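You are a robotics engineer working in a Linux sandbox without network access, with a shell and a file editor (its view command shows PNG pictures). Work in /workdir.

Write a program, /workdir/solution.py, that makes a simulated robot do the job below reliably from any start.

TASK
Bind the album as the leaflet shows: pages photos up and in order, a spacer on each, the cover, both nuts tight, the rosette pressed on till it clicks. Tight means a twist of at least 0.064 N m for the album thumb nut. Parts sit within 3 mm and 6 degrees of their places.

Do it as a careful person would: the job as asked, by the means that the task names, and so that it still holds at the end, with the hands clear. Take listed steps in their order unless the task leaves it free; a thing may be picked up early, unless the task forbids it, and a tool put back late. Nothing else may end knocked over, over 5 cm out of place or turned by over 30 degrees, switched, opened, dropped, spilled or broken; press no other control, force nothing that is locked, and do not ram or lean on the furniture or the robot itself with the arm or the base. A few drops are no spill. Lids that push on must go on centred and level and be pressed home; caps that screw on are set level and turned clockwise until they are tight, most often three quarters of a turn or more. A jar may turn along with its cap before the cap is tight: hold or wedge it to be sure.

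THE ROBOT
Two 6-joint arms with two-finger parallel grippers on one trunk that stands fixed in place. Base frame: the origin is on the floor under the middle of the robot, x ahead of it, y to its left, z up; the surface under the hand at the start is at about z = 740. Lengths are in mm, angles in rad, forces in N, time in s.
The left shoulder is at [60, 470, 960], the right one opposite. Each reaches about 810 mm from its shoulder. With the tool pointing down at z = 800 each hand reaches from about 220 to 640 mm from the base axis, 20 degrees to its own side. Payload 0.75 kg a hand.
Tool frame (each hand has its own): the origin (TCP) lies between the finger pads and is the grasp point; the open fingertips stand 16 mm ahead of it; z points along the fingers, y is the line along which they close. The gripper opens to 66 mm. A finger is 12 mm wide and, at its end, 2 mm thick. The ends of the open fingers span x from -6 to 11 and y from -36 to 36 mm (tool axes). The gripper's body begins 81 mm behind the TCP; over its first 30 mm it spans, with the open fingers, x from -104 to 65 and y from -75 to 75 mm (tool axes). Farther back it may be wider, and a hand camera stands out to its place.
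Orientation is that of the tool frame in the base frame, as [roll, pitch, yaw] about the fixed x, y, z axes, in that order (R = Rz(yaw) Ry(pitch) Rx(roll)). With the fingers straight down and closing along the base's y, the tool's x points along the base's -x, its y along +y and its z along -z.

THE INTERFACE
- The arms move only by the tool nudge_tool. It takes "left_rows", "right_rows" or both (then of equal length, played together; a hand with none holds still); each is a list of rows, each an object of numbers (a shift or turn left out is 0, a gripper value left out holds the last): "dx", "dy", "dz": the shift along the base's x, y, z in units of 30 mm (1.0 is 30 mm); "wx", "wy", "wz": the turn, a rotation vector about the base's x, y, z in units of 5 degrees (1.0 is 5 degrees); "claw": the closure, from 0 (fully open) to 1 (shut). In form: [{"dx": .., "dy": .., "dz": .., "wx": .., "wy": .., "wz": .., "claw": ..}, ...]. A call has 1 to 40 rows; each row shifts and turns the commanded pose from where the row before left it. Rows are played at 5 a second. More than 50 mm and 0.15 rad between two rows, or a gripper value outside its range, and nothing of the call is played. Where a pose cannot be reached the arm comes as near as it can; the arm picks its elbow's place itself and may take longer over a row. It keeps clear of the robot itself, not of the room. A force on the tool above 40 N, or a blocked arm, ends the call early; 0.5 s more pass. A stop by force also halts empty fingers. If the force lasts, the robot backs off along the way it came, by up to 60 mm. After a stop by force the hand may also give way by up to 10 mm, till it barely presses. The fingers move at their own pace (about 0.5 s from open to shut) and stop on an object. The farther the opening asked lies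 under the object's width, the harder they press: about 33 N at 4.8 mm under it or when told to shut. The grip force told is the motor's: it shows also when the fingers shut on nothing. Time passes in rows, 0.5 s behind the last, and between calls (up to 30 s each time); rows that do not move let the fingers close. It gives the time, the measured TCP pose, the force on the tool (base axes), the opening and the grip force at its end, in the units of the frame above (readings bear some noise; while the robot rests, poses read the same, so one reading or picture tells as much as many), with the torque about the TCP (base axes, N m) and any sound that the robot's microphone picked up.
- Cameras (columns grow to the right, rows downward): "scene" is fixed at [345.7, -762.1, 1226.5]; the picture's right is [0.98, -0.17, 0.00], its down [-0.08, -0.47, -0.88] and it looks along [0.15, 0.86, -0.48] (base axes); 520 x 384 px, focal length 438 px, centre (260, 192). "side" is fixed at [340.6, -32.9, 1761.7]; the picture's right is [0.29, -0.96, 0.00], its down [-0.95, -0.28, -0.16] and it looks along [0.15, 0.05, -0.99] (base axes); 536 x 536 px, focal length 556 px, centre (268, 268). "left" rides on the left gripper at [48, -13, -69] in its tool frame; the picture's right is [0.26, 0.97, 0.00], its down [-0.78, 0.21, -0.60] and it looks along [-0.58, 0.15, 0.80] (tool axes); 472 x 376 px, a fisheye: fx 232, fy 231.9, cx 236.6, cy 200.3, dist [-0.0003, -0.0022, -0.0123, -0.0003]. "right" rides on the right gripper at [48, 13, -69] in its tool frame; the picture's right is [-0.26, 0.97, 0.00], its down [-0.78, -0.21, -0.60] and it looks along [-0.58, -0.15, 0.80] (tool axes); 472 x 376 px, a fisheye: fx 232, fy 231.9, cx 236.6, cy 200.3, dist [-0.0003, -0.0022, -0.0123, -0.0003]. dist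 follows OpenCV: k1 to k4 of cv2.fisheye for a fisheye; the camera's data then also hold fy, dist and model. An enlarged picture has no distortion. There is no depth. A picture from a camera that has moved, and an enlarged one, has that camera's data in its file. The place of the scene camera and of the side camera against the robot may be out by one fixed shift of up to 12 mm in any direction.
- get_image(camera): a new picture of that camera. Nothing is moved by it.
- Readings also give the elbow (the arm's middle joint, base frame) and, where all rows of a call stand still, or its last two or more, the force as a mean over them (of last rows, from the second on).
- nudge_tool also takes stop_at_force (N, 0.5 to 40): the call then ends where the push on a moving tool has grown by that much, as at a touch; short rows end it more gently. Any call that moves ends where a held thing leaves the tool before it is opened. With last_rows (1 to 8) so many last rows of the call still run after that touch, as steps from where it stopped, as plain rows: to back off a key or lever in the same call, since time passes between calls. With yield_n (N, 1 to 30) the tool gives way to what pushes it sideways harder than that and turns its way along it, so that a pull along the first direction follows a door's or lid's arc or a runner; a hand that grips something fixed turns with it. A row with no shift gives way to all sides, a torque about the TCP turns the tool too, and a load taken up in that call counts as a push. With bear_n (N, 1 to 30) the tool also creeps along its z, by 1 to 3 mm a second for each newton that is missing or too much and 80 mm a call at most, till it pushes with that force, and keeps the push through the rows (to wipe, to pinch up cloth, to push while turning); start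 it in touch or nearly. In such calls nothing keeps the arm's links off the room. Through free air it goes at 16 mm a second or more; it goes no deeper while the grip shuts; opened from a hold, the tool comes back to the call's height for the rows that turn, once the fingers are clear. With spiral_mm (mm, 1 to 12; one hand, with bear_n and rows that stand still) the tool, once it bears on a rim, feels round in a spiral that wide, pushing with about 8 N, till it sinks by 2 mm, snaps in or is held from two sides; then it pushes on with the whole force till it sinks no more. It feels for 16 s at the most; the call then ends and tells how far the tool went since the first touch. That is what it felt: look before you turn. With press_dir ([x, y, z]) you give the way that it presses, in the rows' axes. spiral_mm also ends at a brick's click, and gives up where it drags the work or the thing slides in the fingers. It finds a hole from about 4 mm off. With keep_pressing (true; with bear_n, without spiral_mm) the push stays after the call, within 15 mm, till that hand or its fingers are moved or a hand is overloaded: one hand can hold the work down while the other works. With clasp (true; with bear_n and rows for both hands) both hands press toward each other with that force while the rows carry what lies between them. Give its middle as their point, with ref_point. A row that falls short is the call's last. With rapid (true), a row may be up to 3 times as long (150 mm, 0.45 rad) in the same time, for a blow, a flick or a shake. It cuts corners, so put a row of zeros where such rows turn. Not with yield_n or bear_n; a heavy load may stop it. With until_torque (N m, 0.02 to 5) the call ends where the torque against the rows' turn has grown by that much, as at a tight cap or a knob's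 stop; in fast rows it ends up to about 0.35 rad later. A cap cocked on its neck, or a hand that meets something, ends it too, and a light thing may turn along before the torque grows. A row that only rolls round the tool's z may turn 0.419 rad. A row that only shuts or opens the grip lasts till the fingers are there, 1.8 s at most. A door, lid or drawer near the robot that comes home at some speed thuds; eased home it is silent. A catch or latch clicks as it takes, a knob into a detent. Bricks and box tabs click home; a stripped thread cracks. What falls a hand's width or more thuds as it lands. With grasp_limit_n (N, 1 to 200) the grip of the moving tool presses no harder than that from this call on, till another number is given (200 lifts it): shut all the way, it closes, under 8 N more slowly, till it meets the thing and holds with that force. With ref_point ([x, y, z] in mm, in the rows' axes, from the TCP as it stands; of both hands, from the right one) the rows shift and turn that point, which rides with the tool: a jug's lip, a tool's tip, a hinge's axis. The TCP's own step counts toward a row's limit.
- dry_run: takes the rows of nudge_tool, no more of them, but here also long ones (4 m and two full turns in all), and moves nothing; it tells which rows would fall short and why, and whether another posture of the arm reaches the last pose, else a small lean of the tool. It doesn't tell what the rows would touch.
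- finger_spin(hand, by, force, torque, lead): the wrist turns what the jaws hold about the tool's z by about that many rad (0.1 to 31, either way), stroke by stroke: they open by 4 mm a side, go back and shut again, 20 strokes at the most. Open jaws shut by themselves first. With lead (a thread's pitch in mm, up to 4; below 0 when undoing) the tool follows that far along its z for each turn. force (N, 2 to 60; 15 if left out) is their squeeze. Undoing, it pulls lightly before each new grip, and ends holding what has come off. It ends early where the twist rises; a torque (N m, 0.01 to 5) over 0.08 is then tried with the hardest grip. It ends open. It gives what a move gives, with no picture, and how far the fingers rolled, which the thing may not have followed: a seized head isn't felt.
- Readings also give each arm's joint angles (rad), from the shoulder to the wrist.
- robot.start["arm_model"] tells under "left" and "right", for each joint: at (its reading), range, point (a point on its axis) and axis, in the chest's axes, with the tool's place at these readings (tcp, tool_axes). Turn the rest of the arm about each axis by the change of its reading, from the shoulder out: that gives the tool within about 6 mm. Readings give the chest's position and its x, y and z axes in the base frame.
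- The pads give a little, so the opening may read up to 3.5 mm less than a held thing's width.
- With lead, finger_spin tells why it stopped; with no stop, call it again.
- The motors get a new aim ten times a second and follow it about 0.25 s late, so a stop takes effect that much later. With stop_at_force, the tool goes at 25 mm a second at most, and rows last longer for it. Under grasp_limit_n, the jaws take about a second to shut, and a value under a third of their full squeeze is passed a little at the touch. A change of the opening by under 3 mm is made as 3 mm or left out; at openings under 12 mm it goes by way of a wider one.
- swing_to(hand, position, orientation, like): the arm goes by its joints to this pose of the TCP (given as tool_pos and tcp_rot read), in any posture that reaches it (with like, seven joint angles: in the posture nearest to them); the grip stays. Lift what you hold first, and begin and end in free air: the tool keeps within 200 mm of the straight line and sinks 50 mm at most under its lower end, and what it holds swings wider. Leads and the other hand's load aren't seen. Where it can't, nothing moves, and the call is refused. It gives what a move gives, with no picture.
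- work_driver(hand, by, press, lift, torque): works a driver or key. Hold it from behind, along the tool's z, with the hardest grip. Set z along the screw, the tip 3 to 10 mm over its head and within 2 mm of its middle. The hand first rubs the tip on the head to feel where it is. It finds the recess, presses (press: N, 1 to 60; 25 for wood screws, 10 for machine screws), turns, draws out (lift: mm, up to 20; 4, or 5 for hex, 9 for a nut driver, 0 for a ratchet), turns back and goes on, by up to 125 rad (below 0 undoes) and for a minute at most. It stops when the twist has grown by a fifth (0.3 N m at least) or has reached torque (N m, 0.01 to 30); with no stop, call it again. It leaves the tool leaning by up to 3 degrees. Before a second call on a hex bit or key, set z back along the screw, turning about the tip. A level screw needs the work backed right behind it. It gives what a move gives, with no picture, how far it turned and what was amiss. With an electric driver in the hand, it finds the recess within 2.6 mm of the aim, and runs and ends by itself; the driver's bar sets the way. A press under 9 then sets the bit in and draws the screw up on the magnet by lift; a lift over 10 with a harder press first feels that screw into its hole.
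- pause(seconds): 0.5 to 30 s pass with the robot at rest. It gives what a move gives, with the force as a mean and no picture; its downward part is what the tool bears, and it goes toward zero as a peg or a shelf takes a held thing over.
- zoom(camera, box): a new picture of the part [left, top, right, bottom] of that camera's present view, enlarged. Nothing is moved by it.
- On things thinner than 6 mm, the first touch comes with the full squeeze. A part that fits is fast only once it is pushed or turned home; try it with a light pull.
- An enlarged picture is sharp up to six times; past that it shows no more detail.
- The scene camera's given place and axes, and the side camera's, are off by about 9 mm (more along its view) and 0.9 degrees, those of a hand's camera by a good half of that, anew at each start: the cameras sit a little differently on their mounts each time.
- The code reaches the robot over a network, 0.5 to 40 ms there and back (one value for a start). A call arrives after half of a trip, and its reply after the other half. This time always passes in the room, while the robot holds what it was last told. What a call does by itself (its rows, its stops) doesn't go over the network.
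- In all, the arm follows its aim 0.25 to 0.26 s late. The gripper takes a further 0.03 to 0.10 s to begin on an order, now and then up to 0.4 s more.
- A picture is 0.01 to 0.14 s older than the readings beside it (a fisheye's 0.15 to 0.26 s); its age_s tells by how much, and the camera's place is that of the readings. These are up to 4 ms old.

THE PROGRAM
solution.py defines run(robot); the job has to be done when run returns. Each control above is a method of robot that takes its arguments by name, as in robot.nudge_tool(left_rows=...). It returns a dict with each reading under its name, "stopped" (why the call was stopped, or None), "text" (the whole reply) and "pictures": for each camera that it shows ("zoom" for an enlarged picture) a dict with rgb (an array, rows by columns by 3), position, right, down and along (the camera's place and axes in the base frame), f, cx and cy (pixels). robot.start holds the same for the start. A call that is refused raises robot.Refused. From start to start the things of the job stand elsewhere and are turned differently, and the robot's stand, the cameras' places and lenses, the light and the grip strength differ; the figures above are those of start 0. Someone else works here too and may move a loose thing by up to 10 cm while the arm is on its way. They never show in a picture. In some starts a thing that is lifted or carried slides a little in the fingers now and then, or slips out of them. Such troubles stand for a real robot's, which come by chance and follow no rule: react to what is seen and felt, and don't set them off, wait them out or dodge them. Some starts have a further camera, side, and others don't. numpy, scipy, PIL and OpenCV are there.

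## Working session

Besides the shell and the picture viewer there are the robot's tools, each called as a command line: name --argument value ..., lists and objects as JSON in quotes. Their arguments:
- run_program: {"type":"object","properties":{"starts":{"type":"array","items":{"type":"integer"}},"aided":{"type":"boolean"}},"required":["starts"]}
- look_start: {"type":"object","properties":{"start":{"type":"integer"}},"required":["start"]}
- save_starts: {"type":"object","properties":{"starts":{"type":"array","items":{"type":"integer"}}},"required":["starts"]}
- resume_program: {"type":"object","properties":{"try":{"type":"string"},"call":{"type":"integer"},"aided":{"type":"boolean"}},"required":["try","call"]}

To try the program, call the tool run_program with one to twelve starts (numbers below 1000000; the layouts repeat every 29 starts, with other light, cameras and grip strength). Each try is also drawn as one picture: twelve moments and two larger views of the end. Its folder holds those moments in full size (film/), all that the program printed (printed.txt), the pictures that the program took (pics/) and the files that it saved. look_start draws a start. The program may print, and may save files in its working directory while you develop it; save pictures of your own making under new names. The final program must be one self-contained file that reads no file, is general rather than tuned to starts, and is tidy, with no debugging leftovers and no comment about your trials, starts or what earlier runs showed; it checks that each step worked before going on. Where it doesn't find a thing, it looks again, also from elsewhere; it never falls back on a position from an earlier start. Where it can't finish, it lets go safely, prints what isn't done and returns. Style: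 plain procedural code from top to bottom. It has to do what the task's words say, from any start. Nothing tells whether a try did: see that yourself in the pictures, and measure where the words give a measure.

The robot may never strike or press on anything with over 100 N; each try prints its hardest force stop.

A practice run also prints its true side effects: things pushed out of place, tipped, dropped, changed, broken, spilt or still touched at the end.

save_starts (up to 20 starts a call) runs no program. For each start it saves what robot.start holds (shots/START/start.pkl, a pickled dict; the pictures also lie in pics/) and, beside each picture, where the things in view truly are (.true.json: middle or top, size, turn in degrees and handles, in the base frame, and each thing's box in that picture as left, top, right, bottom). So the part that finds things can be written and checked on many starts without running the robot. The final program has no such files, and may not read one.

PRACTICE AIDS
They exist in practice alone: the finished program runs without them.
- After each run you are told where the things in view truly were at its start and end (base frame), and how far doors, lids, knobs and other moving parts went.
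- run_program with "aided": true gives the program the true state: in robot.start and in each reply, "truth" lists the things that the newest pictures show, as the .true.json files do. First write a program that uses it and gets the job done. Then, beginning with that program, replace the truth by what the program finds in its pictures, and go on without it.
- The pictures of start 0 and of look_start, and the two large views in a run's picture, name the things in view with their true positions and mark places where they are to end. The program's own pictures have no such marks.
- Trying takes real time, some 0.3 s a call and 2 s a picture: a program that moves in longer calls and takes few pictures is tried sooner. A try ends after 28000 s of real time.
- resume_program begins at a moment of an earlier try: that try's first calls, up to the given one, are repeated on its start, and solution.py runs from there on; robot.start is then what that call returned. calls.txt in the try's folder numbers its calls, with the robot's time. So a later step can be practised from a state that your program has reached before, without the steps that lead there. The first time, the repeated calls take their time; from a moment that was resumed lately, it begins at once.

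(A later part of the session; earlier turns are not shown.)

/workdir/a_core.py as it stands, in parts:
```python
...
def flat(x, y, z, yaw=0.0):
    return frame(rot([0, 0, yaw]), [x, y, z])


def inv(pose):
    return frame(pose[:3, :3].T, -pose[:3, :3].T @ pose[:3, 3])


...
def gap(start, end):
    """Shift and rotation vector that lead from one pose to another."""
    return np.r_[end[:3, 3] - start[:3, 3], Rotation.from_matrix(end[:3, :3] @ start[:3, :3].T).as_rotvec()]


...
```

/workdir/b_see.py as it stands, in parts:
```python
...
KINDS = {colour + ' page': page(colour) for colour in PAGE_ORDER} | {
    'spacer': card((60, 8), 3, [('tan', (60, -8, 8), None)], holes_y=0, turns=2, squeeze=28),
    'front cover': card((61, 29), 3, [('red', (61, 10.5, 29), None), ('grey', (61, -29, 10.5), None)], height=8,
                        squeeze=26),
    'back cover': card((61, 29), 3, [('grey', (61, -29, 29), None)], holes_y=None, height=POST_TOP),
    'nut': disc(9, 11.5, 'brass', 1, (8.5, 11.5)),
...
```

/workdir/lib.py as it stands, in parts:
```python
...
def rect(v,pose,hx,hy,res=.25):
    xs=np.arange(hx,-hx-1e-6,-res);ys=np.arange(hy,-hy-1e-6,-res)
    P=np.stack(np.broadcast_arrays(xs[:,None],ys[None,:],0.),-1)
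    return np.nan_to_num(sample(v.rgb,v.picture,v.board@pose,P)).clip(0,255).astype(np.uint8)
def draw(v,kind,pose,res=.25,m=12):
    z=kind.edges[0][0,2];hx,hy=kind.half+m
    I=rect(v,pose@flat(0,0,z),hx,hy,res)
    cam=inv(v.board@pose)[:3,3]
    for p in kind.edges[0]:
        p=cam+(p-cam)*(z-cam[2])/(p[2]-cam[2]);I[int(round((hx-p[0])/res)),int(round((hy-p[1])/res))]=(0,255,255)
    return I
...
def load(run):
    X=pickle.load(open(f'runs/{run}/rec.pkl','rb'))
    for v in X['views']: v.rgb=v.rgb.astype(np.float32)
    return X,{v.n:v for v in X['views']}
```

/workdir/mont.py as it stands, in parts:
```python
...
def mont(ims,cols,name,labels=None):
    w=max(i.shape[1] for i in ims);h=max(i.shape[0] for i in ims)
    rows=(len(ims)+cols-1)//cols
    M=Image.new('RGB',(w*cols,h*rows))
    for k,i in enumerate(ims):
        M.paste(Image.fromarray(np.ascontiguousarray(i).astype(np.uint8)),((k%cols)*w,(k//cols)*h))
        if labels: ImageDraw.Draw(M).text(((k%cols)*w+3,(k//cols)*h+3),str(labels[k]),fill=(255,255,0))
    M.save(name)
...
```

```bash
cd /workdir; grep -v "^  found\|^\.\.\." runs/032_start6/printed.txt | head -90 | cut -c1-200
```

```text
mount right [-4.03 -1.27 -3.61  0.   -0.01  0.01] 91 92 0.06481553230265384
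board right 535 0.16089860145297052 [-561.44  -55.65 -746.78    0.      0.      0.      0.     -0.     -0.01    0.02   -0.02    0.01    0.94    0.01   14.6 ]
rim [1.18 2.11 3.91]
mount left [-7.68  7.86  9.62 -0.   -0.   -0.  ] 65 92 0.06494936891514641
board left 520 0.17694651771972758 [-549.17  -48.74 -745.03   -0.      0.      0.02    0.     -0.01    0.      0.04    0.      0.      1.09   -0.     14.38]
  locate left 498 0.94 0.12 [-0.9 -2.9 -2.9  5.6 -6.1  1.3]
rim [1.22 3.12 5.87]
  sight back cover 0.89 [ -1.6  -0.1  -0.7  10.  -32.7  -1.2]
CHECKPOINT prepare call 44 real 89
  plan red page 0.0 left (31, 0, 0) -0.0 None
  sight red page 1.0 [ 1.3  0.2 -0.4 -1.8 -2.6  2.2]
  pick red page [ 0.2  1.4  0.9  4.   6.4 10. ] [-0.3  1.   0.3  4.   9.1  6.3] 55.2
  hold 0.92 [-0.4  0.1 -0.4  3.8  5.2 -2.1] 55.2
  above [ 0.4  1.   7.4  2.1 -2.3 -0.7]
  hold 0.92 [ 0.  -0.   0.   0.8  0.6  0.4] 55.2
  hold 0.91 [ 0.   0.  -0.  -0.2  0.3 -0.8] 55.2
  in [-0.5 -0.4 -8.1 -1.3  4.5 -1.4]
  release [ 0.9 -0.2  5.8 -3.9 -4.2  2.7]
  posts 0.83 0.24 [[41.2, 19.8], [-38.6, 25.0]]
  seated 0.9 [ 0.3  0.4  0.2  1.  -0.3  2.7]
CHECKPOINT stack_up red page call 62 real 127
  plan spacer 6.0 right (31, 0, 0) 0.0 (array([-125.,  -62.,    0.]), np.float64(0.0))
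  sight spacer 0.99 [ 0.1 -0.1 -0.3  7.5 -3.2 -0.9]
  pick spacer [ 1.4  0.5  1.9  1.  -2.3  0.2] [ 1.   0.5  1.5  0.5 -0.7  1.5] 14.9
  release [-0.3  0.   5.2 -0.2  1.  -1.1]
  plan spacer 0.0 left (31, 0, 0) 0.0 None
  sight spacer 1.0 [-0.4  0.2 -0.3 -3.5 -7.1 -3.1]
  pick spacer [ 0.1  0.5  0.   1.  -0.3  3.1] [-0.4 -0.  -0.2 -1.5  1.4  3.3] 14.9
  hold 0.83 [  0.5   0.1  -0.3  -1.4 -18.6   3.2] 14.9
  above [ 0.2  0.7  7.  -0.4 -3.  -1. ]
  hold 0.86 [ 0.1  0.1  0.7 -0.1 16.7 -2.9] 14.9
  hold 0.77 [ -0.5  -0.   -0.   -1.3 -27.7   1.7] 14.9
  in [ -0.1  -0.4  -6.7  -4.5 -25.7   2.7]
  release [  3.3  -2.4  18.3 -22.6 -26.8  -6.7]
  posts 0.84 0.3 [[41.2, 19.2], [-38.6, 21.4]]
  seated 0.67 [ 0.3  3.4  0.1  0.2 -0.5 14.2]
  tap [ 13.1  -2.6  22.9 -21.6 -40.6   1.8]
  posts 0.82 0.74 [[41.6, 19.2], [-38.6, 24.0]]
  seated 0.98 [ 0.6 -0.9  0.  -0.2  0.6 32.5]
  tap [ 0.1  0.2 -1.1  4.6  1.8  5.7]
  posts 0.88 0.73 [[40.6, 19.8], [-39.1, 23.0]]
  seated 0.94 [-0.  -1.8 -0.  -0.2  0.7 59.4]
  tap [ 0.8  0.8 -0.9  4.9  0.7 -1. ]
  plan spacer 156.7 left (31, 0, 0) 0.0 None
  sight spacer 0.69 [ 6.4  0.1 -0.4 -2.1 -6.  -4.3]
  plan spacer 101.5 left (31, 0, 0) -0.0 None
  sight spacer 0.36 [  4.9   1.   -0.1  11.  -15.7 149.1]
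  plan spacer 335.2 left (36, 0, 0) -0.0 None
  sight spacer 0.73 [-1.5  0.   0.1  8.7  6.6  2.7]
  pick spacer [-2.6  2.2 -7.  -0.1  6.1 -7.4] [-3.2  2.2 -7.1  5.7  6.9 -8.4] 0.0
  plan spacer 336.7 left (36, 0, 0) 0.0 None
  sight spacer 0.31 [  1.3   1.5  -2.1   4.5 -19.7 149.5]
  plan spacer 46.1 left (31, 0, 0) -0.0 None
  sight spacer 0.6 [14.6  0.2  0.5  1.6 -1.6  1.9]
  plan spacer 137.0 left (31, 0, 0) -0.0 None
  sight spacer 0.34 [  5.6   0.7   0.6   9.7 -12.6 138.9]
  plan spacer 237.3 left (31, 0, 0) -0.0 None
  sight spacer 0.35 [  7.    1.6   0.2  12.4 -13.8 143.3]
  plan spacer 49.8 left (31, 0, 0) -0.0 None
  sight spacer 0.64 [15.1  0.1  0.2  5.9  4.   1.6]
Stopped: the spacer could not be picked up
Not done: spacer, cream page, spacer, green page, spacer, pink page, spacer, blue page, spacer, front cover, nut, nut, rosette
calls 178 real 365 02:40 02:46 
```

```bash
cd /workdir; for s in 16 8 27; do echo == $s; grep -v "^  found\|^\.\.\.\|^  hold\|^  above" runs/032_start$s/printed.txt | sed -n '7,60p' | cut -c1-160; done
```

```text
== 16
rim [3.29 5.05 7.25]
  locate left 209 0.86 0.15 [  7.8   2.3   0.8 -10.4  -7.6  -5.4]
  sight back cover 0.88 [-0.7 -1.6 -0.1 -0.4 -0.8 10.2]
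CHECKPOINT prepare call 44 real 91
  plan red page 5.2 left (39, -34, 0) -0.0 None
  sight red page 0.99 [ 7.5 -0.   0.3 -0.8  0.   2.7]
  pick red page [ 0.7  0.7  0.8  1.8 -3.2 -0.7] [-0.4  0.8 -0.4  0.3  1.7  1.7] 55.1
  in [-0.7 -0.9 -4.7 -7.3 -0.9  2.2]
   [call 58 nudge_tool] stopped in row 11 (left hand): the held thing left the tool; the commanded pose is now the measured one
  release [  1.8  -0.1   6.6 -12.2  -9.7   0.1]
  posts 0.62 0.09 [[40.4, 20.0], [-39.0, 25.0]]
  seated 0.76 [-1.   2.2  0.2 -0.3 -0.2 -1.7]
  tap [ 0.4 -0.7 -0.6 -5.5 -6.6  0.4]
  posts 0.87 0.71 [[40.8, 20.2], [-39.4, 23.6]]
  seated 1.0 [ 0.7 -0.5  0.2 -0.1 -1.  31. ]
CHECKPOINT stack_up red page call 71 real 151
  plan spacer 8.8 right (31, 0, 0) 0.0 (array([-232.,  -38.,   -6.]), np.float64(0.0))
  sight spacer 1.0 [ 0.3 -0.  -0.   3.3 -1.2 -0.6]
  pick spacer [ 0.8 -0.1 -0.5  2.6 -4.3 -0.4] [-0.4 -0.3 -1.5 -1.   1.8  2. ] 15.1
  release [-0.4 -0.8  1.5  2.3 -2.4 -1.8]
  plan spacer 1.8 left (36, -24, 0) 0.0 None
  sight spacer 1.0 [-0.1 -0.7 -0.1 -5.5  5.2 -4.8]
  pick spacer [-0.  -0.3 -0.9  0.6 -0.4 -0.3] [ 0.3  0.7 -0.9  6.4 -0.6 -0.2] 14.9
  in [  1.8  -0.7  -0.4 -10.8   9.1   1.3]
  in [  0.    0.   -6.7   1.1 188.6  -2.1]
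  in [  0.9  -1.8  -2.  -10.4  43.2   0.5]
  in [ -1.3  -0.3  -5.5  -4.4 185.    1.1]
  in [ -0.2  -6.    0.1  -6.5   3.8 -22.2]
  in [ -0.2  -1.8  -1.8  -9.2 -22.   -2.5]
  in [ -1.4  -2.8  -3.6 -10.4  11.5 -19.8]
   [call 136 nudge_tool] left hand out of reach, approached as far as the arm can: row 17 (row 17: the arm would meet the robot's body; short by 4.0 mm and 0.0 
   [call 137 swing_to] the left wrist leant on something, up to 4 N | stopped (left hand): the arm was blocked (hand on the robot's body); the commanded pose is
   [call 138 nudge_tool] left hand out of reach, approached as far as the arm can: row 7 (row 7: the arm would meet the robot's body; short by 3.0 mm and 0.0 ra
  release [ 2.4 -0.6 34.5  5.3 18.6 -3.6]
  plan spacer 1.9 left (36, -24, 0) -0.0 None
  sight spacer 0.98 [ 3.6 -0.5  0.1 -4.8  7.  -0.4]
  pick spacer [-0.2  0.5 -0.9  8.2 10.9  6.8] [-0.5  0.3 -1.1  8.9 11.1  4.9] 14.9
  in [ -0.5  -0.7  -3.2  -4.2 -74.1   5.1]
  in [ -0.6  -0.6  -3.   -4.  -60.5  -0.1]
  in [ -0.8  -0.6  -8.2   9.4 184.8 -14.7]
  in [ -3.2   0.3  -8.2  -2.2 123.5  11.4]
  in [ 3.3 -1.  -0.5 -3.2  1.1  3.7]
  in [ -0.2  -1.4  -3.6 -10.2  97.5  -2.4]
  in [ 0.2 -0.9 -2.3 -5.2 83.4  5.5]
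   [call 192 nudge_tool] left hand out of reach, approached as far as the arm can: row 17 (row 17: the arm would meet the robot's body; short by 7.0 mm and 0.0 
  REFUSED it found no way there; nothing moved
   [call 193 nudge_tool] left hand out of reach, approached as far as the arm can: row 3 (row 3: the arm would meet the robot's body; short by 2.0 mm and 0.0 ra
  release [ -1.2  -8.4  36.7  30.6 -12.6 -30.9]
  plan spacer 1.9 left (36, -12, 0) -0.0 None
  sight spacer 0.99 [ -0.7  -7.9  -0.5   2.9  10.3 -37.9]
  pick spacer [-0.5  1.6 -2.4  4.4 12.9  8.2] [-1.3  0.6 -2.3  6.9  8.2  0.5] 14.9
  in [ -0.6  -0.9  -6.2   7.6 147.5  -3.4]
  in [-0.1 -1.8 -5.9 -5.2  4.1  2.2]
  release [-0.6 -2.1  2.  -9.9 -1.6 -1. ]
== 8
rim [0.98 2.91 4.74]
  locate left 328 0.86 0.16 [ 5.   1.6  1.1 -6.1 -3.1 -1.2]
  locate right 191 0.81 0.19 [ 2.5 -0.7  3.6  3.5  0.  -4.9]
  sight back cover 0.88 [-0.  -0.7 -0.2 -3.3  2.9 16.4]
CHECKPOINT prepare call 44 real 78
  plan red page 0.0 left (31, 0, 0) 0.0 None
  sight red page 1.0 [ 0.4  0.4  0.3 -2.7 -1.8 -1.7]
  pick red page [-0.8 -0.1 -0.7 -0.7  9.7  3.1] [-0.2  1.2 -0.7  5.6  6.   5.2] 55.0
  in [ 0.5 -0.3 -6.1 -4.8  1.   2.2]
  release [-0.  -0.7  4.1 -6.6  0.6  0.6]
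  posts 0.86 0.53 [[40.8, 19.6], [-39.6, 25.0]]
  seated 1.0 [ 0.1 -0.8  0.1  0.2 -0.5 -1.5]
CHECKPOINT stack_up red page call 62 real 114
  plan spacer 5.3 left (36, -34, 0) -0.0 None
  sight spacer 0.99 [ 0.3  0.  -0.  -6.   1.4  0.5]
  pick spacer [ 0.2  0.4 -1.2  3.1 -1.2  2.4] [ 0.7  0.7  0.   5.6 -0.6  3. ] 14.9
  in [-0.9  0.4 -7.4 -1.8 -2.7  2.1]
  release [-0.3 -0.7  3.9 -5.6 -7.5 -4.8]
  posts 0.88 0.66 [[40.0, 19.2], [-40.2, 25.0]]
  seated 0.97 [-0.1 -2.2  0.  -0.2 -0.3 48.7]
  tap [ 1.2  0.4 -1.   5.2 -3.8  4.2]
  posts 0.87 0.76 [[39.8, 20.0], [-39.8, 23.4]]
  seated 0.76 [-0.  -1.3  0.1  0.  -0.3 13.9]
CHECKPOINT stack_up spacer call 88 real 172
  plan cream page 0.0 left (31, 0, 0) -0.0 None
  sight cream page 0.99 [ 0.8 -0.1 -1.9 -4.2  0.4  0.6]
  pick cream page [ 0.1 -0.3  0.   3.8  6.6 -0.5] [-1.2  1.2 -0.8  9.2 12.   4.6] 55.0
  in [-0.6  0.2 -5.4  8.5 21.4  2.1]
  release [ 2.5 -2.  14.1  4.7 -4.2  9.9]
  posts 0.89 0.46 [[39.6, 20.6], [-38.2, 25.2]]
  seated 0.76 [ -0.3  -0.5   0.2  -0.3  -1.2 -13.3]
CHECKPOINT stack_up cream page call 106 real 206
  plan spacer 6.0 right (31, 0, 0) -0.0 (array([-125.,  -89.,    0.]), np.float64(0.0))
  sight spacer 0.98 [-0.2 -0.1 -0.   6.  -4.5  2.8]
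  pick spacer [ 0.5 -0.1  1.1  4.1 -0.3  3.3] [ 0.6 -0.2  0.8  5.2 -0.1 -0.5] 14.9
  release [-0.6  0.6  4.3  0.3 -0.2  5.8]
  plan spacer 0.0 left (31, 0, 0) 0.0 None
  sight spacer 1.0 [ -1.    1.2  -0.2   3.4 -10.5   8.3]
  pick spacer [ 0.4  0.1  0.2 -1.3 -2.9 -1.5] [-0.7  0.6 -0.4  3.1  3.4 -4.2] 14.9
  in [ 1.7 -0.3  1.8  1.3 72.7 10.2]
  in [-2.7 -0.3 -5.3 -2.2 31.5 33.3]
  release [ 0.1 -3.6 17.1 -2.5 -3.3 27.8]
  posts 0.9 0.62 [[40.0, 20.4], [-39.0, 24.9]]
  seated 0.62 [  0.6   0.9   0.   -0.1   0.  -28. ]
  tap [  6.6  -2.7  12.1  -5.4 -20.4  -3.1]
  posts 0.87 0.62 [[40.0, 20.4], [-38.4, 25.1]]
  seated 0.62 [-0.  -0.1  0.1  0.  -0.4  5.1]
  tap [  7.7  -2.2  11.6  -8.3 -20.1   5.1]
  posts 0.83 0.64 [[39.3, 20.7], [-39.3, 23.3]]
  seated 0.56 [ -0.    1.1   0.   -0.2  -0.2 -18.1]
  tap [  6.   -2.3  11.8 -10.2 -16.   -0. ]
  plan spacer 10.3 right (10, -24, 0) -90.0 (array([-125.,  -90.,    0.]), np.float64(0.0))
  sight spacer 0 
  plan spacer 229.0 left (18, 0, 0) 16.0 None
== 27
rim [1.38 3.65 6.18]
  locate right 223 0.86 0.15 [ 3.9  0.2  1.   4.6 -3.7 -4.8]
  sight back cover 0.81 [-0.6  1.4 -0.4 -5.7 -5.1  4.3]
CHECKPOINT prepare call 44 real 88
  plan red page 0.0 left (31, 0, 0) 0.0 None
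  sight red page 0.98 [ 2.   0.1 -0.6 -2.8 -2.7 -1.7]
  pick red page [-0.4  0.2 -0.9  8.6 16.  -0.7] [-0.2  0.7 -1.   7.4 14.8  3.5] 54.9
  in [-0.7  1.1 -7.2  3.1  7.8 -2.9]
  release [ 0.1  0.8  2.  -1.6  0.9  3. ]
  posts 0.85 0.41 [[40.4, 20.2], [-40.0, 25.0]]
  seated 1.0 [ 0.4  0.9  0.2 -0.3 -0.9 -0.2]
CHECKPOINT stack_up red page call 62 real 128
  plan spacer 6.0 right (31, 0, 0) -0.0 (array([-125.,  -62.,    0.]), np.float64(0.0))
  sight spacer 0.97 [-0.  -0.1 -0.3  9.4 -4.7  0.6]
  pick spacer [-0.5  0.1 -0.1 -3.6  2.5  1.1] [-0.7 -0.8 -0.6 -8.6  4.1  0.7] 15.0
  release [-1.2 -0.3  2.7 -0.7  0.3 -1.6]
  plan spacer 0.0 left (31, 0, 0) 0.0 None
  sight spacer 1.0 [ -1.1  -0.9  -0.4  -6.7 -15.7  -0.3]
  pick spacer [-0.   0.3  0.2  0.1  3.   3.1] [-0.   0.2  0.3  0.7  3.   1.4] 14.7
  in [ 1.  -0.5 -0.4 -3.1 -3.1  2.4]
  in [ 0.3  0.4 -6.3  4.2  1.9  0.5]
  release [  3.3  -1.1  19.2  -3.2 -13.1   3.5]
  posts 0.85 0.45 [[40.4, 19.4], [-39.4, 21.2]]
  seated 0.88 [ 0.3  2.4  0.1  0.7 -0.7 -1.5]
  tap [-0.1 -0.3 -0.   4.4  1.4  0.5]
  posts 0.85 0.8 [[41.0, 19.2], [-39.6, 24.2]]
  seated 0.93 [ 0.5 -1.1  0.  -0.4  0.3 43.1]
CHECKPOINT stack_up spacer call 107 real 244
  plan cream page 0.0 left (31, 0, 0) -0.0 None
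  sight cream page 0.96 [ 1.8 -1.  -3.1 -5.3  3.6  3.5]
  pick cream page [-0.1 -0.3  1.2  8.7 13.3 11.4] [-0.6 -0.3  0.8 13.  16.   5. ] 54.9
  in [ 0.2 -1.8 -0.3 -4.2  0.  -0.2]
  in [-0.1 -0.2 -4.5 11.4 96.3 -0.3]
  in [ 0.8 -0.6 -0.5 -0.8  6.6 -1.2]
  in [ 0.3  0.3 -4.4 14.9 89.7 -1. ]
  in [ 0.4  0.1 -0.5 -5.2  1.1  1.4]
  in [ 0.5 -0.6 -3.1 14.  69.3 -2. ]
  in [ -0.3   0.5  -4.8  22.4 106.9  -7.1]
  release [-0.8  0.1  3.3  4.5 56.  -9.3]
  plan cream page 0.0 left (31, 0, 0) -0.0 None
  sight cream page 0.95 [-0.5  1.  -0.2 -3.9 -0.6 -9.1]
  pick cream page [ -1.    0.4  -0.  -10.4  -6.5  -1.5] [-0.7  0.  -0.3 -8.2 -6.5 -7.4] 54.9
  in [ -0.3   0.6  -4.3   4.2 102.6  -5.2]
  in [ 2.  -0.4 -0.3 -3.3 -0.7 -2.6]
  in [ 1.1 -0.5 -0.5 -4.3  2.1 -3.1]
  in [-0.3  0.  -4.2  7.8 98.7 -0.8]
  in [ 1.1 -0.4 -0.3  0.5 -4.5  5.6]
  in [ 1.2 -1.1 -2.5 -5.6 53.7  0.5]
  in [ 0.4 -0.6 -0.3 -5.5  5.6  3.8]
  release [ -1.4  -2.3   4.7  -5.8  -4.3 -14.6]
  plan cream page 0.0 left (31, 0, 0) -1.0 None
  sight cream page 0.98 [ -1.1  -1.4   0.   -4.1   1.  -14.9]
  pick cream page [ 0.1  1.9 -0.1 13.3 13.4 10.7] [-0.7  2.  -0.9 15.1 18.1  8.4] 54.9
  in [ -0.2   0.3  -6.1  19.4 140.1  -4.8]
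```

```bash
cd /workdir; cat mont.py; cat > t33.py <<'E'
from lib import *
import re
ims=[]
for run in ('032_start6','032_start27','032_start16','032_start8'):
    X,V=load(run)
    S=pickle.load(open(f'runs/{run}/states.pkl','rb'))
    album=pickle.loads(S[min(S)])['album']
    vs=[v for v in X['views'] if v.fits and v.fits[0][2]==(0.3,0.003)][:2]
    for v in vs:
        print(run,v.n,inv(v.board@album)[:3,3])
        ims.append(v.picture['rgb'])
        I=rect(v,album@flat(0,20,38),60,25,.3)
        ims.append(cv2.resize(np.rot90(I,-1).copy(),None,fx=1.18,fy=1.18))
W=472
rows=[]
for i in range(0,8,4):
    r=[]
    for im in ims[i:i+4]:
        c=np.zeros((376,W,3),np.uint8);c[:im.shape[0],:min(W,im.shape[1])]=im[:376,:W];r.append(c)
    rows.append(np.hstack(r))
cv2.imwrite('v/a.png',np.vstack(rows)[...,::-1])
E
python3 t33.py
```

```text
import pickle,sys,numpy as np
from PIL import Image,ImageDraw
def mont(ims,cols,name,labels=None):
    w=max(i.shape[1] for i in ims);h=max(i.shape[0] for i in ims)
    rows=(len(ims)+cols-1)//cols
    M=Image.new('RGB',(w*cols,h*rows))
    for k,i in enumerate(ims):
        M.paste(Image.fromarray(np.ascontiguousarray(i).astype(np.uint8)),((k%cols)*w,(k//cols)*h))
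        if labels: ImageDraw.Draw(M).text(((k%cols)*w+3,(k//cols)*h+3),str(labels[k]),fill=(255,255,0))
    M.save(name)
if __name__=='__main__':
    D=[pickle.load(open(f'shots/{s}/start.pkl','rb')) for s in range(31)]
    for a in (0,12):
        mont([d['pictures']['scene']['rgb'] for d in D[a:a+12]],3,f'v/scene{a}.png',list(range(a,a+12)))
032_start6 62 [-34.52  76.84 144.83]
032_start6 94 [-33.61  75.92 146.42]
032_start27 62 [-38.95  91.41 156.3 ]
032_start27 100 [-36.02  88.96 169.15]
032_start16 64 [-34.13  83.35 159.16]
032_start16 71 [-33.78  82.95 159.71]
032_start8 62 [-35.2   83.91 162.61]
032_start8 81 [-35.96  83.45 160.78]
```

View /workdir/v/a.png

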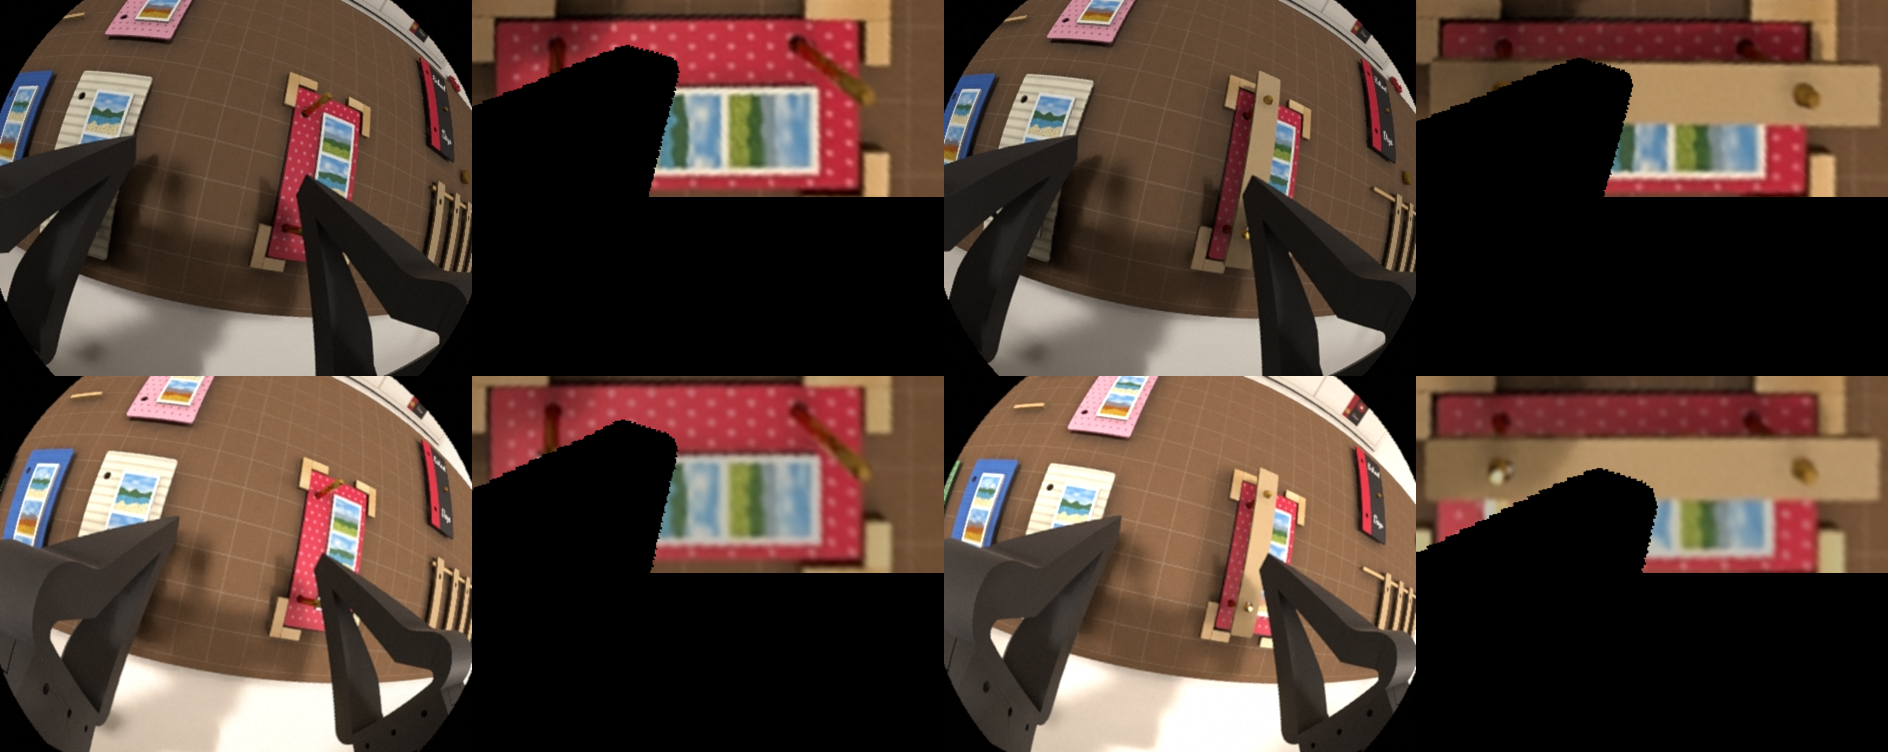

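```bash
cd /workdir; cat > t34.py <<'E'
from lib import *
run,a,b=sys.argv[1],int(sys.argv[2]),int(sys.argv[3])
X=pickle.load(open(f'runs/{run}/rec.pkl','rb'))
hand=sys.argv[4] if len(sys.argv)>4 else 'left'
for n in range(a,b+1):
    k,kw,r=X['rec'][n-1]
    T=[t for t in r.get('truth',[]) if ('back cover' in t['name'] or t['centre'][2]>760) and 'basket' not in t['name']]
    print(n,k[:5],len(kw.get(hand+'_rows',[])),r['clock'],np.array(r[hand+'_tool_pos']),np.array(r[hand+'_force']),r[hand+'_opening'],' | '.join('%s %s %s %s'%(t['name'][:9],np.array(t['centre']),t['yaw'],t['tilt']) for t in T))
E
python3 t34.py 032_start6 86 100; python3 t34.py 032_start8 100 107; python3 t34.py 032_start27 93 102;python3 - <<'E'
import pickle
X=pickle.load(open('/workdir/runs/032_start6/rec.pkl','rb'))
print(X['rec'][93][2]['truth'][:3])
E
```

```text
86 nudge 14 183.8 [491.5  64.9 808.7] [-3.1  4.6 -0.2] 14.9 spacer st [504.  71. 793.] -90.0 1 | album bac [505.  50. 765.] -90.0 0
100 nudge 21 197.5 [491.8 100.3 793.4] [-1.4  1.9 -1.1] 55.0 cream alb [504. 103. 783.] -94.0 4 | album bac [505. 100. 765.] -90.0 0
[{'name': 'red album page', 'centre': [505.0, 50.0, 751.0], 'size': [56.0, 120.0, 5.0], 'yaw': -89.0, 'tilt': 0, 'foot_top_z': [749.0, 754.0]}, {'name': 'spacer strip', 'centre': [506.0, 69.0, 777.0], 'size': [16.0, 120.0, 3.0], 'yaw': -90.0, 'tilt': 0, 'foot_top_z': [776.0, 779.0]}, {'name': 'cream album page', 'centre': [480.0, 205.0, 755.0], 'size': [56.0, 120.0, 5.0], 'yaw': -90.0, 'tilt': 0, 'foot_top_z': [753.0, 758.0]}]Traceback (most recent call last):
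  File "/workdir/t34.py", line 8, in <module>
    print(n,k[:5],len(kw.get(hand+'_rows',[])),r['clock'],np.array(r[hand+'_tool_pos']),np.array(r[hand+'_force']),r[hand+'_opening'],' | '.join('%s %s %s %s'%(t['name'][:9],np.array(t['centre']),t['yaw'],t['tilt']) for t in T))
                                               ~^^^^^^^^^
KeyError: 'clock'
Traceback (most recent call last):
  File "/workdir/t34.py", line 8, in <module>
    print(n,k[:5],len(kw.get(hand+'_rows',[])),r['clock'],np.array(r[hand+'_tool_pos']),np.array(r[hand+'_force']),r[hand+'_opening'],' | '.join('%s %s %s %s'%(t['name'][:9],np.array(t['centre']),t['yaw'],t['tilt']) for t in T))
                                               ~^^^^^^^^^
KeyError: 'clock'
Traceback (most recent call last):
  File "/workdir/t34.py", line 8, in <module>
    print(n,k[:5],len(kw.get(hand+'_rows',[])),r['clock'],np.array(r[hand+'_tool_pos']),np.array(r[hand+'_force']),r[hand+'_opening'],' | '.join('%s %s %s %s'%(t['name'][:9],np.array(t['centre']),t['yaw'],t['tilt']) for t in T))
                                               ~^^^^^^^^^
KeyError: 'clock'
```

```bash
cd /workdir; cat > t34.py <<'E'
from lib import *
run,a,b=sys.argv[1],int(sys.argv[2]),int(sys.argv[3])
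X=pickle.load(open(f'runs/{run}/rec.pkl','rb'))
hand=sys.argv[4] if len(sys.argv)>4 else 'left'
for n in range(a,b+1):
    k,kw,r=X['rec'][n-1]
    if 'clock' not in r: continue
    T=[t for t in r.get('truth',[]) if ('back cover' in t['name'] or t['centre'][2]>760) and 'basket' not in t['name']]
    print(n,k[:5],len(kw.get(hand+'_rows',[])),r['clock'],np.array(r[hand+'_tool_pos']),np.array(r[hand+'_force']),r[hand+'_opening'],' | '.join('%s %s %s %s %s'%(t['name'][:6],np.array(t['centre'],int),int(t['yaw']),t['tilt'],np.array(t['foot_top_z'],int)) for t in T))
E
python3 t34.py 032_start6 86 100; python3 t34.py 032_start8 100 107; python3 t34.py 032_start27 93 102
```

```text
86 nudge 14 183.8 [491.5  64.9 808.7] [-3.1  4.6 -0.2] 14.9 spacer [504  71 793] -90 1 [790 795] | album  [505  50 765] -90 0 [746 784]
88 nudge 20 188.7 [492.3  63.3 795. ] [ 2.3 -2.5 -0.4] 14.9 spacer [506  70 779] -89 0 [778 781] | album  [505  50 765] -90 0 [746 784]
90 nudge 12 192.0 [495.5  61.6 788.7] [-10.6   9.6  17.3] 14.9 spacer [507  69 777] -90 0 [775 778] | album  [506  49 765] -90 0 [746 783]
91 nudge 2 192.9 [494.2  61.8 779. ] [-1.2 -0.5  2.1] 23.9 spacer [506  69 777] -90 0 [776 779] | album  [506  49 765] -90 0 [746 784]
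92 nudge 15 196.4 [470.5 112.9 822.1] [ 0.8 -2.   0.1] 66.0 spacer [506  69 777] -90 0 [776 779] | album  [506  49 765] -90 0 [746 784]
93 swing 0 197.2 [470.6 112.7 822.2] [ 1.3 -2.6 -0.5] 66.0 spacer [506  69 777] -90 0 [776 779] | album  [506  49 765] -90 0 [746 784]
95 nudge 11 200.2 [506.7  63.9 816. ] [ 0.1  0.1 -0.6] 0.0 spacer [506  69 777] -90 0 [776 779] | album  [506  49 765] -90 0 [746 784]
96 swing 0 200.9 [506.7  63.9 816. ] [ 0.9 -1.3  0.3] 0.0 spacer [506  69 777] -90 0 [776 779] | album  [506  49 765] -90 0 [746 784]
97 nudge 28 207.0 [519.3  61.1 794.9] [-1.9  5.  15.3] 0.0 spacer [507  69 777] -90 5 [775 779] | album  [506  49 765] -90 0 [746 784]
98 nudge 8 209.2 [507.1  64.6 813.9] [ 5.9 -6.3 -1.5] 0.0 album  [506  49 765] -90 0 [746 784]
99 nudge 11 211.9 [468.7 110.4 821.8] [ 2.  -2.6 -1. ] 66.0 album  [506  49 765] -90 0 [746 784]
100 swing 0 212.6 [468.4 110.4 821.6] [-0.8  0.8 -1.6] 66.0 album  [506  49 765] -90 0 [746 784]
100 nudge 21 197.5 [491.8 100.3 793.4] [-1.4  1.9 -1.1] 55.0 cream  [504 103 783] -94 4 [776 790] | album  [505 100 765] -90 0 [746 784]
102 nudge 11 200.7 [494.3  97.8 782.8] [-4.9  2.3  8.4] 55.0 cream  [506 101 773] -94 17 [752 794] | album  [505 100 765] -90 0 [746 783]
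103 nudge 2 201.8 [493.6  96.1 780.5] [ 0.5 -1.2  2.1] 64.0 cream  [506 101 773] -94 17 [752 794] | album  [505 100 765] -90 0 [746 784]
104 nudge 15 205.3 [475.8 170.7 820.8] [-0.7 -0.4 -0.7] 64.0 cream  [506 101 773] -94 17 [752 794] | album  [505 100 765] -90 0 [746 784]
105 swing 0 206.0 [476.1 170.6 821. ] [ 0.5 -0.2 -0.2] 64.0 cream  [506 101 773] -94 17 [752 794] | album  [505 100 765] -90 0 [746 784]
107 nudge 21 211.9 [325.5 307.8 869.9] [ 1.8 -0.4 -2.4] 64.0 cream  [506 101 773] -94 17 [752 794] | album  [505 100 765] -90 0 [746 784]
94 nudge 21 203.2 [496.5  75.3 791.5] [ 2.  -2.7 -1.4] 15.0 spacer [506  70 778] -90 1 [776 780] | album  [505  51 765] -90 0 [746 784]
96 nudge 11 206.4 [499.4  74.  785.8] [-11.9  12.   14.6] 15.0 spacer [507  69 777] -90 0 [775 778] | album  [506  50 765] -90 0 [746 783]
97 nudge 2 208.4 [499.3  74.1 786.1] [-1.4  2.5 -0.3] 23.8 spacer [506  69 777] -90 0 [776 779] | album  [506  50 765] -90 0 [746 784]
98 nudge 13 211.7 [477.3 128.6 831.8] [-0.1 -0.3 -1.3] 65.8 spacer [506  69 777] -90 0 [776 779] | album  [506  50 765] -90 0 [746 784]
99 swing 0 212.5 [478.1 125.9 828.3] [ 0.7 -1.5  2.7] 65.8 spacer [506  69 777] -90 0 [776 779] | album  [506  50 765] -90 0 [746 784]
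101 nudge 11 215.7 [510.9  73.  814.2] [-1.6  1.  -0.4] 0.0 spacer [506  69 777] -90 0 [776 779] | album  [506  50 765] -90 0 [746 784]
102 swing 0 216.4 [510.8  73.  814.2] [-0.3  0.6 -1.6] 0.0 spacer [506  69 777] -90 0 [776 779] | album  [506  50 765] -90 0 [746 784]
```

```bash
cd /workdir; ls runs; for r in runs/01[5-9]* runs/02[01]* runs/03[01]*; do echo == $r; grep -h "^  in \|release\|seated\|tap\|pat\|CHECKPOINT" $r/printed.txt | cut -c1-70 | head -70 | paste - - - | column -t -s$'\t' | cut -c1-200; done 2>/dev/null | head -120
```

```text
003_start0
004_start0
005_start0
006_start0
007_start0
008_start1
008_start13
008_start2
008_start5
009_start2
010_start2
011_start2
012_start2
013_start1
014_start1
015_start27
015_start6
016_start1
017_start1
018_start1
019_start1
020_start1
021_start1
021_start5
022_start5
023_start5
024_start1
025_start1
026_start1
027_start5
028_start5
029_start5
030_start1
031_start1
032_start16
032_start27
032_start6
032_start8
== runs/015_start27
== runs/015_start6
== runs/016_start1
== runs/017_start1
== runs/018_start1
== runs/019_start1
== runs/020_start1
== runs/021_start1
== runs/021_start5
== runs/030_start1
== runs/031_start1
```

```bash
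cd /workdir; ls runs/021_start5; for r in runs/018_start1 runs/020_start1 runs/021_start1 runs/021_start5; do echo == $r; grep -ah "  in \|release\|seated\|tap\|pat\|CHECKPOINT" $r/printed.txt | cut -c1-62 | head -75 | paste - - - ; done
```

```text
calls.txt
film
film.png
pics
printed.txt
rec.pkl
solution.py
states.pkl
== runs/018_start1
  release [-0.1 -0.2  3.4  1.7 -1.5  0.1]	  in [[-0.1, -1.2, -5.4], [-0.1, -1.0, -6.2]]	  release [-0.1 -0.6  2.4 -9.4 -7.1 -9. ]
  seated 0.81 [ -6.    0.2  -0.1   1.2 -10.    1.6]	  pat [ -1.2  -0.6   2.1 -10.4 -11.1 -10.4]	  seated 0.94 [ 0.4 -0.4  0.3 -0.4 -3.7 -1.8]
CHECKPOINT stack_up spacer call 138	  in [[-0.6, 0.5, -5.7], [-0.6, -0.2, -4.8]]	  release [-0.3  0.9  4.2  3.   4.4  6.3]
  seated 0.95 [-0.4  1.4  0.3  2.6  9.8 -0.2]	CHECKPOINT stack_up green page call 154	  release [ 0.5 -0.7  4.4 -2.1 -0.7 -3.7]
  in [[-0.9, 0.2, -6.1], [-0.9, 0.2, -6.1]]	  release [-0.7  0.   0.9 -3.3 -1.3  1.6]	  seated 0.92 [ 0.6 -0.4 -0.8 -9.4  2.3 -1. ]
CHECKPOINT stack_up spacer call 183	  in [[-1.1, 0.5, -5.8], [-1.1, 1.1, -6.2]]	  release [-1.1  1.2  7.  -9.3 -8.1 -4.4]
  seated 0.91 [-0.7  0.8  0.2 -6.9  2.9 -2.6]	CHECKPOINT stack_up pink page call 202	  release [-1.2  0.4  4.4 -1.8  0.2  1.6]
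  in [[-0.8, 1.2, -6.3], [-0.8, 1.3, -6.7]]	  release [ -0.6  -0.2   2.2 -12.2  -8.6  -6.2]	  seated 0.78 [-0.7 -0.3  1.5  5.  -9.1 -1.6]
  pat [ -0.9  -0.2   1.1 -11.1 -10.4 -10.4]	  seated 0.84 [-1.1 -0.1  1.4  5.2 -3.2  1.1]	CHECKPOINT stack_up spacer call 232
  in [[-0.9, 1.0, -8.3], [-0.9, 1.2, -8.3]]	  release [-1.   0.1  4.   0.8  1.7 -3.5]	  seated 0.98 [-1.1  0.4  1.   6.3 -0.9 -1.8]
CHECKPOINT stack_up blue page call 247	  release [-1.2 -0.2  3.2 -1.   5.   4.5]	  in [[0.7, 1.1, -3.7], [0.7, 1.1, -5.5]]
  release [ -0.4  -0.2   3.   -9.6 -10.4  -8. ]	  seated 0.94 [ -0.4  -0.2   1.9  -1.2 -47.1  -8.9]	  pat [-0.7  0.5  0.5 -6.5 -6.1 -3. ]
  seated 0.98 [-0.8  0.5 -0.3  0.6 -5.5 -1.3]	CHECKPOINT stack_up spacer call 276	  in [[0.8, 3.6, 0.2], [0.8, 3.9, -0.2]]
  in [[1.5, 1.3, -0.2], [1.5, 1.5, -0.7]]	  in [[2.0, 2.8, 0.8], [2.0, 2.7, -0.3]]	<run_path>.Trouble: thread
== runs/020_start1
== runs/021_start1
CHECKPOINT prepare call 35	  in [[0.1, 0.3, -6.6], [0.1, -0.1, -6.6]]	  release [ 1.4 -0.6 12.7  4.1 -6.8 -5.9]
  seated 0.84 [ 5.1  0.5 -0.4  0.6 39.4  2.5]	  pat [  0.8   0.1   1.7 -16.8 -12.1  -6.3]	  seated 0.92 [-0.4  0.3  0.7 -1.9  3.6 -7.8]
CHECKPOINT stack_up red page call 54	  release [-0.7 -0.8  4.6 -4.6 -0.7 -0.8]	  in [[0.9, -0.0, -5.7], [0.9, -0.1, -5.5]]
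  release [  4.5  -0.1  17.   -3.7 -16.9  15.1]	  seated 0.42 [-6.   1.2 -0.9  0.5 -0.   7.6]	  pat [  1.   -1.7   1.6 -19.4 -19.3 -14. ]
  seated 0.89 [ -0.6   0.3   0.7   1.2 -21.1 -10.3]	CHECKPOINT stack_up spacer call 90	  in [[-0.2, 0.0, -5.8], [-0.2, -0.6, -5.0]]
  release [ 1.3 -0.7 12.7 17.2  0.3  2.6]	  seated 0.77 [ 0.8  0.8  1.2 52.5  8.  -5.3]	  pat [  0.7   0.2   2.1 -11.6 -14.2  -5.1]
  seated 0.99 [ -0.9   0.4   0.2   1.5  -2.1 -10.3]	CHECKPOINT stack_up cream page call 113	  release [-0.2 -0.8  3.  -2.9 -1.  -4. ]
  in [[1.2, -1.0, -0.7], [1.2, -1.0, -1.1]]	  in [[0.6, -3.1, -0.2], [0.6, -2.0, -0.5]]	  in [[-0.8, 0.4, -3.6], [-0.7, 0.6, -7.1]]
  release [-0.4  1.8  2.2  3.4 -0.7  1.3]	  seated 0.93 [ 0.1  0.5  0.1  0.6  8.4 10.6]	CHECKPOINT stack_up spacer call 153
  in [[-0.0, 0.3, -3.5], [-0.0, -0.6, -3.6]]	  release [ 0.6 -1.  10.4  1.4 -6.9  0.5]	  seated 0.98 [-0.5 -0.3  0.2  5.1  2.7 -5.4]
CHECKPOINT stack_up green page call 172	  release [-0.2 -0.5  4.3 -1.5 -1.  -2.9]	  in [[0.3, 0.6, -4.2], [0.3, 0.6, -4.2]]
  release [-0.   0.3  1.9 -4.2 -3.5 -1.3]	  seated 0.83 [-3.   0.   1.6 -3.2  2.   5.4]	  pat [ -0.2  -0.6   1.1 -18.3 -14.4 -13.8]
  seated 0.84 [-3.3 -0.   1.4 -1.9 -8.3  7.8]	  pat [  0.3  -1.    1.1 -14.4 -14.1 -14.1]	  seated 0.7 [-3.4  0.6  0.2 -0.1  3.3  8.5]
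  pat [ -0.4  -1.    1.4  -8.7  -8.3 -12.8]	<run_path>.Trouble: seat	
== runs/021_start5
CHECKPOINT prepare call 35	  in [[0.0, 0.7, -6.3], [0.0, 0.3, -5.5]]	  release [-0.5 -0.2  2.7  7.9  9.9  5.9]
  seated 0.95 [ 0.2  0.3  1.  -2.7  1.6  7.1]	CHECKPOINT stack_up red page call 49	  in [[-0.7, -1.2, -10.8], [-0.7, -0.9, -11.0]]
  release [-0.1 -0.   1.1  0.7 -1.7  2.1]	  seated 0.97 [-1.  -0.8 -0.2  4.5  0.1 -3.3]	CHECKPOINT stack_up spacer call 65
  in [[0.8, -2.6, -0.4], [0.8, -2.5, -0.1]]	  in [[-0.1, -0.4, -6.3], [-0.1, -0.8, -5.6]]	  release [ 0.6 -1.2  5.5  7.4  4.3  4.4]
  seated 0.98 [ 0.3 -0.5 -0.  -1.9  3.7  6.9]	CHECKPOINT stack_up cream page call 88	  in [[-0.7, 1.1, -5.4], [-0.7, 0.9, -7.6]]
  release [  1.5   4.4  19.6  18.7 -24.9  11.3]	  seated 0.89 [ 0.5  0.4  0.4  3.2 10.4  0.8]	CHECKPOINT stack_up spacer call 108
  in [[3.0, -2.9, 1.8], [3.0, -2.4, 1.2]]	  in [[-0.5, -0.8, -5.6], [-0.4, -0.5, -8.4]]	  release [ -0.4  -0.3   2.2 -11.6  -9.9 -17.9]
  seated 0.93 [ -0.2  -0.    0.3   9.8   4.5 -12.6]	CHECKPOINT stack_up green page call 133	  in [[-0.6, -0.3, -7.2], [-0.6, -0.4, -7.9]]
  release [-0.5 -0.5  1.9  5.6 -2.6 10.8]	  seated 0.83 [-1.1 -0.3  0.5  0.8 10.8 13.6]	CHECKPOINT stack_up spacer call 153
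  in [[-0.9, 0.5, -8.5], [-0.9, 0.6, -8.4]]	  release [-0.9 -1.1  3.7 -0.6  0.3 -2.3]	  seated 0.95 [ -0.1  -0.3   0.3 -10.3   1.7   1.4]
CHECKPOINT stack_up pink page call 172	  in [[0.2, -0.6, -8.4], [0.3, -0.4, -4.1]]	  release [  0.3  -0.8   1.7 -17.   10.3 -14.3]
  seated 0.9 [ -0.6  -0.6   0.6  -0.5 -10.7   5.6]	CHECKPOINT stack_up spacer call 187	  in [[0.3, 0.9, -4.2], [0.3, 0.4, -4.1]]
  release [-0.4 -0.4  3.4 11.2  8.1  5.8]	  seated 0.93 [-0.2 -0.7 -0.  -3.6  2.1  6.2]	CHECKPOINT stack_up blue page call 204
  in [[-0.4, -0.0, -7.9], [-0.4, 0.0, -8.9]]	  release [-0.4 -0.1  3.9  0.8 -3.  -1.5]	  seated 0.9 [-0.9 -1.   0.8 -3.2 11.7  4.6]
CHECKPOINT stack_up spacer call 221	  in [[-1.1, -1.0, -7.3], [-1.1, -1.1, -7.0]]	  release [-0.6  0.1  3.6  0.3  1.5  1.4]
  seated 0.97 [-0.3  0.  -0.2  8.3  7.   4. ]	CHECKPOINT stack_up front cover call 236	
```

```bash
cd /workdir
cat > t35.py <<'E'
from lib import *
X,V=load('032_start8')
ims=[]
for n in (97,99,101):
    if n not in V: print('no',n,sorted(V)[15:30]);continue
    v=V[n]
    for name,p0,a,(p,q) in v.fits:
        print(n,name,round(q,2),(gap(np.eye(4),p)*K).round(1))
    name,p0,a,(p,q)=max(v.fits,key=lambda f:f[3][1])
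    ims.append(cv2.resize(v.picture['rgb'][60:330,130:400],None,fx=2.2,fy=2.2,interpolation=cv2.INTER_CUBIC))
    ims.append(draw(v,KINDS[name],p))
mont(ims,4,'v/a.png')
E
python3 t35.py; grep -a -A12 "pick cream" runs/032_start8/printed.txt | head -14
```

```text
97 cream page 0.87 [-54.4   2.5  53.7  -0.9 -33.3 -79.4]
97 cream page 0.75 [-51.9   2.3  54.    0.9  40.1 -70. ]
97 cream page 0.88 [-54.6   2.6  53.8  -2.6 -39.7 -79.6]
97 cream page 0.64 [-45.8   0.9  52.5   6.5 161.9 -72.5]
97 cream page 0.82 [-55.3   2.7  53.9  -5.4 -60.9 -82.6]
97 cream page 0.61 [-54.    3.5  54.5  17.6 252.9 -66.8]
97 cream page 0.6 [ -59.6    2.6   52.2   -6.7 -268.2  -73.8]
99 cream page 0.86 [-56.3   2.6  44.2  -2.6   3.7 -84.1]
99 cream page 0.8 [-54.6   2.5  44.4   1.   55.1 -76.6]
99 cream page 0.86 [-57.6   2.8  44.7  -1.3 -33.4 -85.4]
99 cream page 0.7 [-48.3   2.8  42.8   8.5 181.7 -75.9]
99 cream page 0.66 [ -61.3    3.2   42.9   -1.6 -221.7  -87.9]
99 cream page 0.73 [-42.6   2.7  38.9  36.8 247.6 -53.2]
99 cream page 0.63 [ -61.6    3.3   43.    -6.9 -231.   -80. ]
101 cream page 0.87 [-57.    3.3  32.6   7.6  21.7 -80.1]
101 cream page 0.83 [-56.3   3.3  32.5   7.3  42.1 -82.2]
101 cream page 0.79 [-57.6   3.3  32.7   7.    3.6 -79. ]
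101 cream page 0.73 [-50.3   3.3  30.2  16.7 154.8 -66.9]
101 cream page 0.62 [ -61.7    3.9   30.7   -0.5 -201.   -79.4]
101 cream page 0.7 [-42.7   3.3  27.6  38.2 284.8 -56. ]
101 cream page 0.61 [ -63.     3.6   31.3   -5.1 -239.4  -80.6]
  pick cream page [ 0.1 -0.3  0.   3.8  6.6 -0.5] [-1.2  1.2 -0.8  9.2 12.   4.6] 55.0
  hold 0.87 [  1.8   0.4  -0.6   3.3 -34.7   3.4] 55.0
  above [-1.4  0.5  5.6  2.2  2.1 -3.3]
  hold 0.86 [ 0.2 -0.1 -0.3 -1.6  5.2  1. ] 55.0
  hold 0.87 [-0.7  0.  -0.   4.4 22.   0.8] 55.0
  in [-0.6  0.2 -5.4  8.5 21.4  2.1]
  release [ 2.5 -2.  14.1  4.7 -4.2  9.9]
  posts 0.89 0.46 [[39.6, 20.6], [-38.2, 25.2]]
  seated 0.76 [ -0.3  -0.5   0.2  -0.3  -1.2 -13.3]
CHECKPOINT stack_up cream page call 106 real 206
  plan spacer 6.0 right (31, 0, 0) -0.0 (array([-125.,  -89.,    0.]), np.float64(0.0))
  sight spacer 0.98 [-0.2 -0.1 -0.   6.  -4.5  2.8]
  pick spacer [ 0.5 -0.1  1.1  4.1 -0.3  3.3] [ 0.6 -0.2  0.8  5.2 -0.1 -0.5] 14.9
```

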